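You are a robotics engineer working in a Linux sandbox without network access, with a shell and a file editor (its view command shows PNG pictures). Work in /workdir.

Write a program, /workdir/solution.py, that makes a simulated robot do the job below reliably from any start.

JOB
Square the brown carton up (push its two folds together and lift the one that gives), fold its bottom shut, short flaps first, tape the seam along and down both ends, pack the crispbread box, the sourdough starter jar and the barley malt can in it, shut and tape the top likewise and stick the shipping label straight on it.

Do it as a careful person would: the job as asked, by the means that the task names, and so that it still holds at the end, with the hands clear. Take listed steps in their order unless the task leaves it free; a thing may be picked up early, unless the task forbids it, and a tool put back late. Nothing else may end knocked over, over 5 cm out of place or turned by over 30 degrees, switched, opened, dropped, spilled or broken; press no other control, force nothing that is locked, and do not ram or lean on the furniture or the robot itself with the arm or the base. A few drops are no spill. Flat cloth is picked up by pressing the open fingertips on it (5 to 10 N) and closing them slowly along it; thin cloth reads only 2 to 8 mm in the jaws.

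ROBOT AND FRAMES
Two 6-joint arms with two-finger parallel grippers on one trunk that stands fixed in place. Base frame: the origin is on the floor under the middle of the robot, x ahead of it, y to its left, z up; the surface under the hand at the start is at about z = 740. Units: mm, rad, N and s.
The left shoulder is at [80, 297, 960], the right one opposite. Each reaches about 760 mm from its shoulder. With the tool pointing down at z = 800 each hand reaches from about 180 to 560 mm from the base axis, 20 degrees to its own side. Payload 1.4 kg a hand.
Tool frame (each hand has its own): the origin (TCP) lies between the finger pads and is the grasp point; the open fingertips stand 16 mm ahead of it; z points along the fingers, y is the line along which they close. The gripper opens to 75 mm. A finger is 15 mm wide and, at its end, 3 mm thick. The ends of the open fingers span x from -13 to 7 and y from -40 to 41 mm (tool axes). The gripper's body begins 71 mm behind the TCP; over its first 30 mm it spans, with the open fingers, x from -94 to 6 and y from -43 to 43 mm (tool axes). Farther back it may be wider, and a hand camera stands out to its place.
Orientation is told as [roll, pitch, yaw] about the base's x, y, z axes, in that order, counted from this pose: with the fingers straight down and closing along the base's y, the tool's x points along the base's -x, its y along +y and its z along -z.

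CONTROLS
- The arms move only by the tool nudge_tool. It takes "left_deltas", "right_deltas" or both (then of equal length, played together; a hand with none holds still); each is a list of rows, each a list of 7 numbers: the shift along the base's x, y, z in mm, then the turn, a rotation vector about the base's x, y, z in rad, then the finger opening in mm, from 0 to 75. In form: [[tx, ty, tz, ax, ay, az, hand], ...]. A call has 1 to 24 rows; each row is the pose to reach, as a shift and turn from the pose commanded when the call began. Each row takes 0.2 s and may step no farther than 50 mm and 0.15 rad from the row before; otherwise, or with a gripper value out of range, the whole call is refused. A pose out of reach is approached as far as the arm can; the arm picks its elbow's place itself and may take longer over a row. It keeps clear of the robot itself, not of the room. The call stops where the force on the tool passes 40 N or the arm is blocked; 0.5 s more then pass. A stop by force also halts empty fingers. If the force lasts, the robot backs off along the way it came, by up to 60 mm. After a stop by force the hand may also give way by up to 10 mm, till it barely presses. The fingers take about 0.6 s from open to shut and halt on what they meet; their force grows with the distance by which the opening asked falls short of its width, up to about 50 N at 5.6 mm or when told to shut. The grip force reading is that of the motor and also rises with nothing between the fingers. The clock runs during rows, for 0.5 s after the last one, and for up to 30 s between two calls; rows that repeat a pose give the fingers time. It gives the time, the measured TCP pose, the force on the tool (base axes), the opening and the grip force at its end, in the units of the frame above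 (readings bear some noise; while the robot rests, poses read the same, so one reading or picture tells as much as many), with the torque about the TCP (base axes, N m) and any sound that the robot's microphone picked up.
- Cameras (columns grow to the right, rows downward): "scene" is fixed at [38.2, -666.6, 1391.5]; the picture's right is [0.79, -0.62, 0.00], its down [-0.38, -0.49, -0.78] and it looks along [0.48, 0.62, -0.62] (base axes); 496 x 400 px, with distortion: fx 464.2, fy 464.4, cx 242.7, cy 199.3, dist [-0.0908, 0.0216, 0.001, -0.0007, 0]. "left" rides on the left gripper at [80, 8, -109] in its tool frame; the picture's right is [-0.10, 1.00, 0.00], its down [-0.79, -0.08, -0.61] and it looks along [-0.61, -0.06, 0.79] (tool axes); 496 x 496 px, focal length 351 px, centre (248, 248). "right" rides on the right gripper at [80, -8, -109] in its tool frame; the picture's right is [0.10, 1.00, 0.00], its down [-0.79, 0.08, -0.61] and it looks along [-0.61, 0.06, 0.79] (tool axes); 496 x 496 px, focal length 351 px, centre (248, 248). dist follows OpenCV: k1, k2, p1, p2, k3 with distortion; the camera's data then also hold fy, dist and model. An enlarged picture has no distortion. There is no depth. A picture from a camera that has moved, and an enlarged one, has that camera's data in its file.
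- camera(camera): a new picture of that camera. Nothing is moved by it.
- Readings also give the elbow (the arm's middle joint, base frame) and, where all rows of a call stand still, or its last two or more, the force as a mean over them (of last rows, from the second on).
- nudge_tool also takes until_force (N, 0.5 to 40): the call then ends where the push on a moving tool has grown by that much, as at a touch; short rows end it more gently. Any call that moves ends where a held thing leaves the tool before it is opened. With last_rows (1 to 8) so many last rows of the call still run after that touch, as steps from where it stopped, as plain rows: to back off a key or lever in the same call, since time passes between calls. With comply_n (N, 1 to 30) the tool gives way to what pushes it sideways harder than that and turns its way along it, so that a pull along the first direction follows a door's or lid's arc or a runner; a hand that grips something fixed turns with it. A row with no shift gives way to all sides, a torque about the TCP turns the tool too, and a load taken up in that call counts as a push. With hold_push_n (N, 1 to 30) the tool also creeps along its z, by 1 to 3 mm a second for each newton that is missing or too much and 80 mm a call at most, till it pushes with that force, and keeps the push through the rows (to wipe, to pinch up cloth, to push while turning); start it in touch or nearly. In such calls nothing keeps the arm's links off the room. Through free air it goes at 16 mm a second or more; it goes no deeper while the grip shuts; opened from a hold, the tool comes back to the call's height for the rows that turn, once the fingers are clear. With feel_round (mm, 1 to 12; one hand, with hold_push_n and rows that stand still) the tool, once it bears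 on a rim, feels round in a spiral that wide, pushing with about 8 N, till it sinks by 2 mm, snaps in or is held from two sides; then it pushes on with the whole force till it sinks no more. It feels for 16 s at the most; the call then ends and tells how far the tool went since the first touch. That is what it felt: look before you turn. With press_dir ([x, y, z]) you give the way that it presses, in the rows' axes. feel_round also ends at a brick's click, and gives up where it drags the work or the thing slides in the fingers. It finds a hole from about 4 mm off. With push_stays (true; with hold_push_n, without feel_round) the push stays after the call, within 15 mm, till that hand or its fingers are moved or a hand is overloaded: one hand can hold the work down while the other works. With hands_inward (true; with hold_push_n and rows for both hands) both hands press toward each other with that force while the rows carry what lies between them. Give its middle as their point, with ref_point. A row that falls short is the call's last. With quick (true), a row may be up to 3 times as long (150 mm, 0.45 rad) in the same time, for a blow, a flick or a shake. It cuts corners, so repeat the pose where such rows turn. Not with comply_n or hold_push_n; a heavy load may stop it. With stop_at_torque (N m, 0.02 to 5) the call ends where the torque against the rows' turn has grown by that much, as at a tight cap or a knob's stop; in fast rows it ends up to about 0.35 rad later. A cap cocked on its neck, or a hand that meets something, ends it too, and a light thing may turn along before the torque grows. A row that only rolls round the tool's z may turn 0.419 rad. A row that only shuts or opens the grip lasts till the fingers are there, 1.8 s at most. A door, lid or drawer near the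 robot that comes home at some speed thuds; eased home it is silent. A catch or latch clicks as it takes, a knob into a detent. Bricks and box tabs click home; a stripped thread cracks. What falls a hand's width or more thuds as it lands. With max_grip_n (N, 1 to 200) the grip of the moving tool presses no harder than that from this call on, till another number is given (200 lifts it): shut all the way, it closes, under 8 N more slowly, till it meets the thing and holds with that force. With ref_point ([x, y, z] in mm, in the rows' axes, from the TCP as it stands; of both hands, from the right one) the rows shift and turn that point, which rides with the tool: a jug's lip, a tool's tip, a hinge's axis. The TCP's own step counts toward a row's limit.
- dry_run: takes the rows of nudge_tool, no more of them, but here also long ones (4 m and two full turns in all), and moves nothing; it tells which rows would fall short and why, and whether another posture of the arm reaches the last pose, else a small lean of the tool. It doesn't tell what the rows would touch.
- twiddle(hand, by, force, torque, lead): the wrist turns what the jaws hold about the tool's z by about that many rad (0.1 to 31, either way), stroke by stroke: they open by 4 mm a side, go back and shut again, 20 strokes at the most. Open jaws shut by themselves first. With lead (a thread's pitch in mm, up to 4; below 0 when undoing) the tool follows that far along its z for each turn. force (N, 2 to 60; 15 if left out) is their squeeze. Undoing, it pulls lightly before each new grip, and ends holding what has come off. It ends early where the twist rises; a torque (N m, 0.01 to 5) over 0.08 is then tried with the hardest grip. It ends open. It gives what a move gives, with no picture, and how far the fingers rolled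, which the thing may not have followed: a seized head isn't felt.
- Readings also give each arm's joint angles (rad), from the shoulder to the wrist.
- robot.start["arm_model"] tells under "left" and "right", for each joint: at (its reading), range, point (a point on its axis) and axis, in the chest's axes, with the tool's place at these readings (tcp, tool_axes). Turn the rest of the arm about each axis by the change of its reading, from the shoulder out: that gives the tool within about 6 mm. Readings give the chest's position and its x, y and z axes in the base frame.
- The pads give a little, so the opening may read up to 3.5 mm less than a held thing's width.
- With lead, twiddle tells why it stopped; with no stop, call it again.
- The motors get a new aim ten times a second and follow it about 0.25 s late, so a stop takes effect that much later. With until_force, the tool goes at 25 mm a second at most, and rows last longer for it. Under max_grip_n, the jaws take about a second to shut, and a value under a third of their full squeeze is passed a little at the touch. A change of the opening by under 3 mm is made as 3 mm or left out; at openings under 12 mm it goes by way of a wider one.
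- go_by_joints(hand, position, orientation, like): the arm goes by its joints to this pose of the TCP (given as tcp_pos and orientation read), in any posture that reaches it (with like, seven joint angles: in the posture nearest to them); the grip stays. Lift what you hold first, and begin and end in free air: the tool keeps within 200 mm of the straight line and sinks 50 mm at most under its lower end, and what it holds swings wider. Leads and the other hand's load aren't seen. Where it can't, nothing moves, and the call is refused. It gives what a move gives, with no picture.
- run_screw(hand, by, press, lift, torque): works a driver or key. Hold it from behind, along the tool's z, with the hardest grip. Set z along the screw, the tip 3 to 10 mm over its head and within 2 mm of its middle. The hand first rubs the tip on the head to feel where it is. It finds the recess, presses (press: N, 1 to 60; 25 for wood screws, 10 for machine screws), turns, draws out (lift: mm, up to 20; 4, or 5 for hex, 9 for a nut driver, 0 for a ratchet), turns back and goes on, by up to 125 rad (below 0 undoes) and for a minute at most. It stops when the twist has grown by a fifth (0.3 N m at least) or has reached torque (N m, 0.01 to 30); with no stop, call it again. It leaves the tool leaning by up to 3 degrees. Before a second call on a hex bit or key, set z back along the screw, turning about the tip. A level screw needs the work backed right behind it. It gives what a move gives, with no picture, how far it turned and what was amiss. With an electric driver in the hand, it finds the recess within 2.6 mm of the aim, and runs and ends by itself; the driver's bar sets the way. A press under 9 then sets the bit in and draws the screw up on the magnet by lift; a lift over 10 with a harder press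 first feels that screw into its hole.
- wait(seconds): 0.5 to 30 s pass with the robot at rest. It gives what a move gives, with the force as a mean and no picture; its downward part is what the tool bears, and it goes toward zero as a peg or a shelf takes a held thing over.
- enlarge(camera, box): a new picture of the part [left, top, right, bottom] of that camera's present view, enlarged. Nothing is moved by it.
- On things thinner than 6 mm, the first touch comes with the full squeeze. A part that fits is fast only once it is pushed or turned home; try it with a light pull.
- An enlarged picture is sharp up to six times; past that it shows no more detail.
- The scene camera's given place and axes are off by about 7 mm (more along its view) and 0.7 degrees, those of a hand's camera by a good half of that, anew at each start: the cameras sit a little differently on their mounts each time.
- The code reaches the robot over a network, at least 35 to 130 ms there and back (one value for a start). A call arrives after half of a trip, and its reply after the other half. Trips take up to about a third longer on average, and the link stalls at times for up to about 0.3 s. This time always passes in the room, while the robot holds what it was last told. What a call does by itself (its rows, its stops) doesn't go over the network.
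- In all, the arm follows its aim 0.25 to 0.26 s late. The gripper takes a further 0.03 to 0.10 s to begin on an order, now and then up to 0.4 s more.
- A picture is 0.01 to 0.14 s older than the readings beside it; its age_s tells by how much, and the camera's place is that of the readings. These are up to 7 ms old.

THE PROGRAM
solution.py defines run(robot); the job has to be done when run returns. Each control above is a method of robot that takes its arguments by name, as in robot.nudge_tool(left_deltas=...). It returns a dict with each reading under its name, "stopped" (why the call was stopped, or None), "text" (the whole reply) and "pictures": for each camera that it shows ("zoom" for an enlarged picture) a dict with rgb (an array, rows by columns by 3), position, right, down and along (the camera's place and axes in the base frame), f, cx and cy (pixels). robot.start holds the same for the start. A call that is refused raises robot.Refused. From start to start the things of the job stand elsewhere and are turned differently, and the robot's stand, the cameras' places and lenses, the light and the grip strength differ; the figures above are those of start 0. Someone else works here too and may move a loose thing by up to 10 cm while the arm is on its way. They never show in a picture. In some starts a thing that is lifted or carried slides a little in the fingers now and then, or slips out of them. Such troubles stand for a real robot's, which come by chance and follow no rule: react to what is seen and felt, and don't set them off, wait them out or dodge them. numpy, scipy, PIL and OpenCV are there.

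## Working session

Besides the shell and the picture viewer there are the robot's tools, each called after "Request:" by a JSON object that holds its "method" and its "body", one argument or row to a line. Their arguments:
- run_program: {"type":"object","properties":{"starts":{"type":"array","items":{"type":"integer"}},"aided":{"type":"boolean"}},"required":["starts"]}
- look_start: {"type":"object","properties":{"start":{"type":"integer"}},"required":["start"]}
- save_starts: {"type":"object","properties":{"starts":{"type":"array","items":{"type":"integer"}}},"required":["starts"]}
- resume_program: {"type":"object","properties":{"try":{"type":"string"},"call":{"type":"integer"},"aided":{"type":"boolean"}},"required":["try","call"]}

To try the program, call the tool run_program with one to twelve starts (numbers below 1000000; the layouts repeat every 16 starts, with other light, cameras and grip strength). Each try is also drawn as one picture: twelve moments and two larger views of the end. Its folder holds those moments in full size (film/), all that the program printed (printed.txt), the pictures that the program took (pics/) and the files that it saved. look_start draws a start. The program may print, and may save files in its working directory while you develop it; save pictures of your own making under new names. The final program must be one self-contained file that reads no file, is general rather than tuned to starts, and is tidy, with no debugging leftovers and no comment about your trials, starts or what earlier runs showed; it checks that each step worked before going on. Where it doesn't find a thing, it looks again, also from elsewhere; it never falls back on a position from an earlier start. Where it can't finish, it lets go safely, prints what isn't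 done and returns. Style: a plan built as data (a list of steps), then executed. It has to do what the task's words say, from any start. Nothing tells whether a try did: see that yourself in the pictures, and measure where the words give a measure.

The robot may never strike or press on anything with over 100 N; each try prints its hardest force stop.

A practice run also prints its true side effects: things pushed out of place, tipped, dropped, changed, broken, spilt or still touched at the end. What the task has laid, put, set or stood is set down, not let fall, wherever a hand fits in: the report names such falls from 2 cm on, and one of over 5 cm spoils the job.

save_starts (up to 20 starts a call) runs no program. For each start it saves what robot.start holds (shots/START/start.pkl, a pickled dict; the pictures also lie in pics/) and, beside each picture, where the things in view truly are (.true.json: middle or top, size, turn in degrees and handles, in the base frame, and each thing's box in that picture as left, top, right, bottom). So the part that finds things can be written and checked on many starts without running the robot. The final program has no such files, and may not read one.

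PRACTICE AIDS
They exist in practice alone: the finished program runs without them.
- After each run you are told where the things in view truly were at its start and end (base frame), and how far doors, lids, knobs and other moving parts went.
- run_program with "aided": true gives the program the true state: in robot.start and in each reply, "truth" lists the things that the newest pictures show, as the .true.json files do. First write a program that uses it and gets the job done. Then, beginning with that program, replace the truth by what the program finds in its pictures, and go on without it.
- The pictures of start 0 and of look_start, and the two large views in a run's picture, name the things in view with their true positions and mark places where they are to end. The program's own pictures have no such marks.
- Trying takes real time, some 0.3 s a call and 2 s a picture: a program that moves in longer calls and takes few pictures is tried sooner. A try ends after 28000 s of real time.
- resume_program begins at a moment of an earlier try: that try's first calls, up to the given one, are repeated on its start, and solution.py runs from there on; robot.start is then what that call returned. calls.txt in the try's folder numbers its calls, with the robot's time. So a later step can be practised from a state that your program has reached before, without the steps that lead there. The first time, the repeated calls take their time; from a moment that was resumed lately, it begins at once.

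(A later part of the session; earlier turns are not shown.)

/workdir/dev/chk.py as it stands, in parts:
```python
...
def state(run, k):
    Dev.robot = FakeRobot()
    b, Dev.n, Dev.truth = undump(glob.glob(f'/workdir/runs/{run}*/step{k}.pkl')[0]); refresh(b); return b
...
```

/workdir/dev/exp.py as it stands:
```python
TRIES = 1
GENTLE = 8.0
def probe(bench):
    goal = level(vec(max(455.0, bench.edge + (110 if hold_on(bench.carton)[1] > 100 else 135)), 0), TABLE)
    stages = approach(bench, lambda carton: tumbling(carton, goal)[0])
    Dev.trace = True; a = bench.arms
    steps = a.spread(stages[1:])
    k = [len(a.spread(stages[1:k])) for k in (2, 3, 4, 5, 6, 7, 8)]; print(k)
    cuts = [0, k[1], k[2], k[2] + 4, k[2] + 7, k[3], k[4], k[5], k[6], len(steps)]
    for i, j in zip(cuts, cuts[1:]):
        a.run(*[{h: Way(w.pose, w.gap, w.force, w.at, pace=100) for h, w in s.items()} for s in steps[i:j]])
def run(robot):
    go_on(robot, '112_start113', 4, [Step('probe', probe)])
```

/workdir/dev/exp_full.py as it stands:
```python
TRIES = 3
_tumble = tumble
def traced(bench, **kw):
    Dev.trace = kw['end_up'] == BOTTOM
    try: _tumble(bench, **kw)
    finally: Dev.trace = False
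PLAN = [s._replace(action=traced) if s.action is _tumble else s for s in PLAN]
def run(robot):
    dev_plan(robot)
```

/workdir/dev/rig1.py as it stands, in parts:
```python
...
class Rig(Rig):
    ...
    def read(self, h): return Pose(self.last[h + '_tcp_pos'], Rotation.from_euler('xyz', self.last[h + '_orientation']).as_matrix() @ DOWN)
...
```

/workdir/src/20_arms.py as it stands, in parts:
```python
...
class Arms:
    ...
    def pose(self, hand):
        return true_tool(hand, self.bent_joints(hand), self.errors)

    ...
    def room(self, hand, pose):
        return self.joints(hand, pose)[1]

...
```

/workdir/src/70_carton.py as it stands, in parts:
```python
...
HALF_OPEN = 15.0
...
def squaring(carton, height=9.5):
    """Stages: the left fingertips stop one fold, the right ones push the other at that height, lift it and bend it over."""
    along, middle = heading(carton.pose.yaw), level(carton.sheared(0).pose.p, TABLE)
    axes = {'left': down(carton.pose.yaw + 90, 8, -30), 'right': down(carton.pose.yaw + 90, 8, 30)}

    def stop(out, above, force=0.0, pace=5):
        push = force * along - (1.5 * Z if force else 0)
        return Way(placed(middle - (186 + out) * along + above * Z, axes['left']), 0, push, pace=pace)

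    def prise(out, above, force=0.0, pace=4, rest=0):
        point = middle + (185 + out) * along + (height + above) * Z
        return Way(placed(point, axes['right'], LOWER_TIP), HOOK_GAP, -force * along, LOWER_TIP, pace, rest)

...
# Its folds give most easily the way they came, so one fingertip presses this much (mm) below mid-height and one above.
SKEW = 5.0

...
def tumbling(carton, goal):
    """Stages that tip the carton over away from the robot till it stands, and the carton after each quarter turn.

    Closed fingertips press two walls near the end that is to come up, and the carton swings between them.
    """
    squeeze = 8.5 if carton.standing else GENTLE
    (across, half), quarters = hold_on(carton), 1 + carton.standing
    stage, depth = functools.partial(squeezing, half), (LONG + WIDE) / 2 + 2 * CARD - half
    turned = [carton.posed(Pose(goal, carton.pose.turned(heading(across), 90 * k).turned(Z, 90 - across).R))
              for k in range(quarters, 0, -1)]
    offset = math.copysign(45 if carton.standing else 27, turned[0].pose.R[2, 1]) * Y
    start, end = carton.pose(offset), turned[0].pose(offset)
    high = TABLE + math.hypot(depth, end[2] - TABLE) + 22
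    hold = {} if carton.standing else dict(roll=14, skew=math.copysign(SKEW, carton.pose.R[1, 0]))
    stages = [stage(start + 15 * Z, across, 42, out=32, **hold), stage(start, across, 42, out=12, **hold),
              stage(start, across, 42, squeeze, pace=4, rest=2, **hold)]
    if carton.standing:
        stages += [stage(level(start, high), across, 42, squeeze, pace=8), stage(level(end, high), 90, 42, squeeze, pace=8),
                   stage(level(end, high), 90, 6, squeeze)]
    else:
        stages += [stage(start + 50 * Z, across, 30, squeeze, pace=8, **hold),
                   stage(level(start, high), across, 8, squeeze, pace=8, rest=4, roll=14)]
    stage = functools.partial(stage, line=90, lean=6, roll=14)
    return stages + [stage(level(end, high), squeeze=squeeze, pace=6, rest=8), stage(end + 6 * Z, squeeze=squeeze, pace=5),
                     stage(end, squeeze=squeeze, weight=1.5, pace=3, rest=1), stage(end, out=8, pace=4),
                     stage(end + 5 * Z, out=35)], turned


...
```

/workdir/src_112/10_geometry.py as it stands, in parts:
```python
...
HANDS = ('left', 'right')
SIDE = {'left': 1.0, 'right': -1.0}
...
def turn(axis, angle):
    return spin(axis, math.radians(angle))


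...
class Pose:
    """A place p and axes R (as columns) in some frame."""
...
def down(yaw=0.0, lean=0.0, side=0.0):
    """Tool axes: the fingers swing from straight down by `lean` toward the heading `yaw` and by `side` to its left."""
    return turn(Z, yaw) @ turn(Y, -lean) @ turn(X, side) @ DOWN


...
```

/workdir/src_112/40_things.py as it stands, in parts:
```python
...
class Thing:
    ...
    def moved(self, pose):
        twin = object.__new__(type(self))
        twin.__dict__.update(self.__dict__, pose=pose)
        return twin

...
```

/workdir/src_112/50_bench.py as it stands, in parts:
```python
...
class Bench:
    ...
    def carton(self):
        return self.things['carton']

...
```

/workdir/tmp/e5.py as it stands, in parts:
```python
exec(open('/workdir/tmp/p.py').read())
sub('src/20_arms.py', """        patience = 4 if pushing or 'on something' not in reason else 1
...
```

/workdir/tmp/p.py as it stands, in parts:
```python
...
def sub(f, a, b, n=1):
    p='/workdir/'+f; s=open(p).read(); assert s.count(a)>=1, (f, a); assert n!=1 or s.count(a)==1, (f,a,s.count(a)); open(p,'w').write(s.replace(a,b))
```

```bash
cd /workdir; grep -v ' tip=' runs/120_*/log.txt | cut -c1-190
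```

```text
== step 50 after call 82 clock 160.3 real 0 probe
[87] see carton [424.1 98.7 818.2] yaw -94.1 fold 85 flaps [[0, 0, 0, 0], [0, 0, 0, 0]] | err [-0.5 -1.4 -0.4] 0.5deg fold 85  m=0.96 moved 0
[3, 8, 15, 28, 57, 64, 67]
[88] l [406.6 213.5 817.5] Fy 6.8 r [391.8 -16.2 827.6] Fy -8.3 | on [-112.4 -29.1 -1.2] [117.8 -25.6 8.9] fold 84 ex[  -8 -100    0] ey[100  -8   0]
[89] l [408.4 215.0 817.6] Fy 10.5 r [394.7 -14.7 827.7] Fy -13.1 | on [-113.3 -29.0 -1.0] [116.8 -26.7 9.1] fold 85 ex[  -7 -100    0] ey[100  -7   0]
[90] l [412.7 216.2 863.5] Fy 8.2 r [400.7 -11.9 882.0] Fy -6.2 | on [-112.4 -29.0 0.3] [116.5 -28.1 10.4] fold 100 ex[  -7 -100    4] ey[ 94  -8 -33]
[91] l [414.2 214.1 894.3] Fy 6.8 r [399.5 -13.2 901.6] Fy -9.9 | on [-112.6 -30.7 0.5] [115.0 -28.6 9.8] fold 100 ex[ -10 -100    0] ey[ 81  -8 -58]
[92] l [415.7 214.7 918.8] Fy 6.9 r [396.9 -12.4 919.4] Fy -9.2 | on [-113.3 -34.7 3.1] [114.4 -30.9 11.4] fold 100 ex[-12 -99   0] ey[ 37  -5 -93]
[93] l [412.1 212.4 934.4] Fy 7.5 r [393.8 -14.2 930.9] Fy -8.8 | on [-113.6 -38.3 2.9] [113.4 -33.5 12.4] fold 102 ex[-12 -99   1] ey[  -7    0 -100]
[94] l [461.2 112.8 933.6] Fy 7.9 r [459.8 -113.3 929.0] Fy -7.4 | on [-113.0 -36.5 3.7] [113.0 -34.0 14.1] fold 102 ex[  -5 -100    0] ey[-11   1 -99]
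[95] l [460.2 112.8 933.7] Fy 8.8 r [460.1 -113.3 929.3] Fy -6.6 | on [-112.9 -37.0 2.2] [112.9 -34.9 13.7] fold 102 ex[  -5 -100    0] ey[-10   1 -99]
[96] l [460.7 113.1 901.3] Fy 8.1 r [460.4 -112.9 899.8] Fy -7.9 | on [-112.9 -34.3 2.7] [112.8 -32.8 13.7] fold 103 ex[  -5 -100    0] ey[   0    0 -100]
[97] l [458.9 112.9 894.4] Fy 7.6 r [461.9 -113.1 895.4] Fy -8.2 | on [-112.7 -28.4 -0.1] [112.8 -29.4 14.2] fold 103 ex[  -5 -100    0] ey[   0    0 -100]
[98] l [464.7 152.8 898.7] Fy -0.2 r [460.4 -150.3 898.0] Fy 0.9 | on [-151.1 -32.7 9.3] [152.1 -32.0 11.0] fold 95 ex[  -2 -100    0] ey[   0    0 -100]
== step 51 after call 98 clock 190.3 real 55 END
```

```bash
cd /workdir; grep -l "TROUBLE 11" runs/*/log.txt | tr '\n' ' '; echo; grep -h "TROUBLE 11" runs/*/log.txt | cut -c1-90 | sort | uniq -c; echo; grep -c "== step 11" runs/{08[5-9],09,10,11}*/log.txt | grep -v ':0' | wc -l; for s in 112 114 115 116 117 118 119 124 125; do sed -n '/== step 11/,/== step 12/p' runs/112_start$s/log.txt | grep -E "see carton" | tail -1 | cut -c1-70 ; sed -n '/== step 11/,/== step 12/p' runs/112_start$s/log.txt | grep -E "see carton" | tail -1 | grep -o "moved.*"; done
```

```text
36
[281] see carton [432.6 0.2 792.5] yaw 1.2 fold 88 flaps [[90, 90, 90,
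moved 22
[345] see carton [432.5 6.1 792.5] yaw -0.4 fold 88 flaps [[90, 90, 90
moved 23
[257] see carton [427.9 -3.7 792.5] yaw 3.5 fold 87 flaps [[90, 90, 90
moved 27
[275] see carton [422.5 1.4 792.5] yaw 2.3 fold 88 flaps [[90, 90, 90,
moved 32
[279] see carton [430.3 -0.6 792.5] yaw 1.6 fold 88 flaps [[90, 90, 90
moved 25
[280] see carton [444.8 -0.1 792.5] yaw -1.3 fold 87 flaps [[90, 90, 9
moved 45
[279] see carton [431.0 3.4 792.5] yaw -1.0 fold 87 flaps [[90, 90, 90
moved 24
[306] see carton [431.6 -0.8 792.5] yaw -0.9 fold 88 flaps [[90, 90, 9
moved 23
[311] see carton [426.4 0.1 792.5] yaw 0.1 fold 88 flaps [[90, 90, 90,
moved 29
```

```bash
cd /workdir; python3 - <<'E'
exec(open('/workdir/tmp/p.py').read())
sub('src/70_carton.py', "SKEW = 5.0", "SKEW = 2.0")
sub('src/70_carton.py', """    axes = {'left': down(carton.pose.yaw + 90, 8, -30), 'right': down(carton.pose.yaw + 90, 8, 30)}
""", """    lean = 8 + (carton.fold > HALF_OPEN) * float(np.clip((middle[0] - 450) / 4, 0, 20))
    axes = {hand: down(carton.pose.yaw + 90, lean, -30 * s) for hand, s in SIDE.items()}
""")
sub('src/70_carton.py', """    Closed fingertips press two walls near the end that is to come up, and the carton swings between them.
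""", """    Closed fingertips press two walls near the end that is to come up, and the carton swings between them.
    They keep off the creases, which are slippery.
""")
E
cp dev/exp_full.py dev/exp.py; dev/build; cat > tmp/l2.py <<'E'
exec(open('/workdir/dev/chk.py').read())
b = state('112_start113', 3)
b = state('112_start113', '3_1')
c = b.carton
for dx, dyaw, dy in ((0, 0, 0), (20, 0, 0), (20, 10, 30), (-30, -20, 0), (40, -10, -30), (60, 0, 0)):
    k = c.moved(Pose(c.pose.p + (dx, dy, 0), turn(Z, dyaw) @ c.pose.R))
    st = squaring(k)
    print(k.pose.p.round(), round(k.pose.yaw), round(k.fold), [min(round(b.arms.room(h, s[h].pose), 2) for s in st if h in s) for h in HANDS])
E
python3 tmp/l2.py; cat src/90_plan.py
```

```text
2772 lines
[495.  33. 814.] -79 69 [np.float64(0.92), 0.28]
[515.  33. 814.] -79 69 [np.float64(0.93), 0.31]
[515.  63. 814.] -69 69 [np.float64(0.71), -0.01]
[465.  33. 814.] -99 69 [np.float64(0.22), 0.42]
[535.   3. 814.] -89 69 [np.float64(0.9), 0.53]
[555.  33. 814.] -79 69 [np.float64(1.03), 0.02]


# ---------------------------------------------------------------- the plan

# A step that fails is tried again, beginning `back` steps before it. The job goes on without a step that is not `needed`.
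Step = collections.namedtuple('Step', 'name action arguments back needed', defaults=({}, 0, True))
TRIES = 4


def taping(end):
    return [Step(f'fetch the tape gun for the {end}', fetch_gun),
            Step(f'tape the {end}', tape, back=1),
            Step(f'put the tape gun back after the {end}', put_gun_back, needed=end != 'top'),
            Step(f'check the tape on the {end}', check_tape, back=3)]


def clear_hands(bench):
    bench.go(HOME)


PLAN = [
    Step('find the things', survey),
    Step('clear a place for the carton', clear_place),
    Step('lay the carton ready', lay_ready),
    Step('square the carton up', square_up, back=1),
    Step('stand the carton bottom up', tumble, dict(end_up=BOTTOM), back=1),
    Step('fold the short bottom flaps', fold_short_flaps),
    Step('fold the long bottom flaps', fold_long_flaps),
    *taping('bottom'),
    Step('stand the carton upright', tumble, dict(end_up=TOP)),
    Step('pack the jar', pack, dict(good=JAR, hand='right', lean=42, entry=(69, 5, 0), place=(72, 15))),
    Step('push the jar into the corner', corner_jar),
    Step('pack the can', pack, dict(good=CAN, hand='right', lean=37, entry=(69, -24, 0), place=(56, -20)), back=1),
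    Step('pack the crispbread', pack, dict(good=CRISPBREAD, hand='left', lean=16, shift=-33, entry=(-18, 0, -90), place=(-4, 0))),
    Step('fold the top flaps', fold_top_flaps),
    *taping('top'),
    Step('lay the label on the carton', lay_label),
    Step('press the label down', press_label, back=1),
    Step('clear the hands', clear_hands),
]


def recover(bench):
    """After a mishap: frees the hands, and finds out where the carton is and what has slipped from the fingers."""
    arms = bench.arms
    for hand, thing in list(bench.held.items()):
        if thing.weight and not bench.grips(hand, thing):
            bench.release(hand)
            bench.lost[thing.name] = arms.tip(hand)
    arms.ease_off()
    for hand, thing in list(bench.held.items()):
        if thing.name in [good.name for good in GOODS]:
            carry_to(bench, hand, bench.homes[thing.name])
    if bench.ends is not None:
        bench.inspect()
    for name, place in list(bench.lost.items()):
        if name != GUN.name and is_in_carton(bench, RESTINGS[name][0], place):
            bench.packed.add(name)
        elif not bench.retrieve(name):
            raise Trouble(f'the {name} is not to be seen')
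        del bench.lost[name]


def carry_out(bench, plan, mishaps):
    """Works through the plan, and gives the steps that are not done."""
    number, failures, skipped, upset = 0, collections.Counter(), [], False
    while number < len(plan):
        step = plan[number]
        try:
            if upset:
                recover(bench)
            upset = False
            step.action(bench, **step.arguments)
            number += 1
        except mishaps as mishap:
            print(f'Could not {step.name}: {mishap}.')
            failures[number] += 1
            if failures[number] < TRIES:
                number -= step.back * (not upset)
            elif step.needed or bench.held:
                break
            else:
                skipped.append(step)
                bench.lost.clear()
                number += 1
            upset = True
    return skipped + plan[number:]


def put_tool_down(bench):
    if any(thing.name == GUN.name for thing in bench.held.values()):
        put_gun_back(bench)


def run(robot):
    bench, mishaps = Bench(robot), (Trouble, robot.Refused, ValueError, LookupError)
    left = carry_out(bench, PLAN, mishaps)
    if left:
        for action in (recover, put_tool_down, clear_hands):
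            with contextlib.suppress(*mishaps):
                action(bench)
        print('Not done:', '; '.join(step.name for step in left))
    else:
        print('The carton is packed, taped and labelled.')
```

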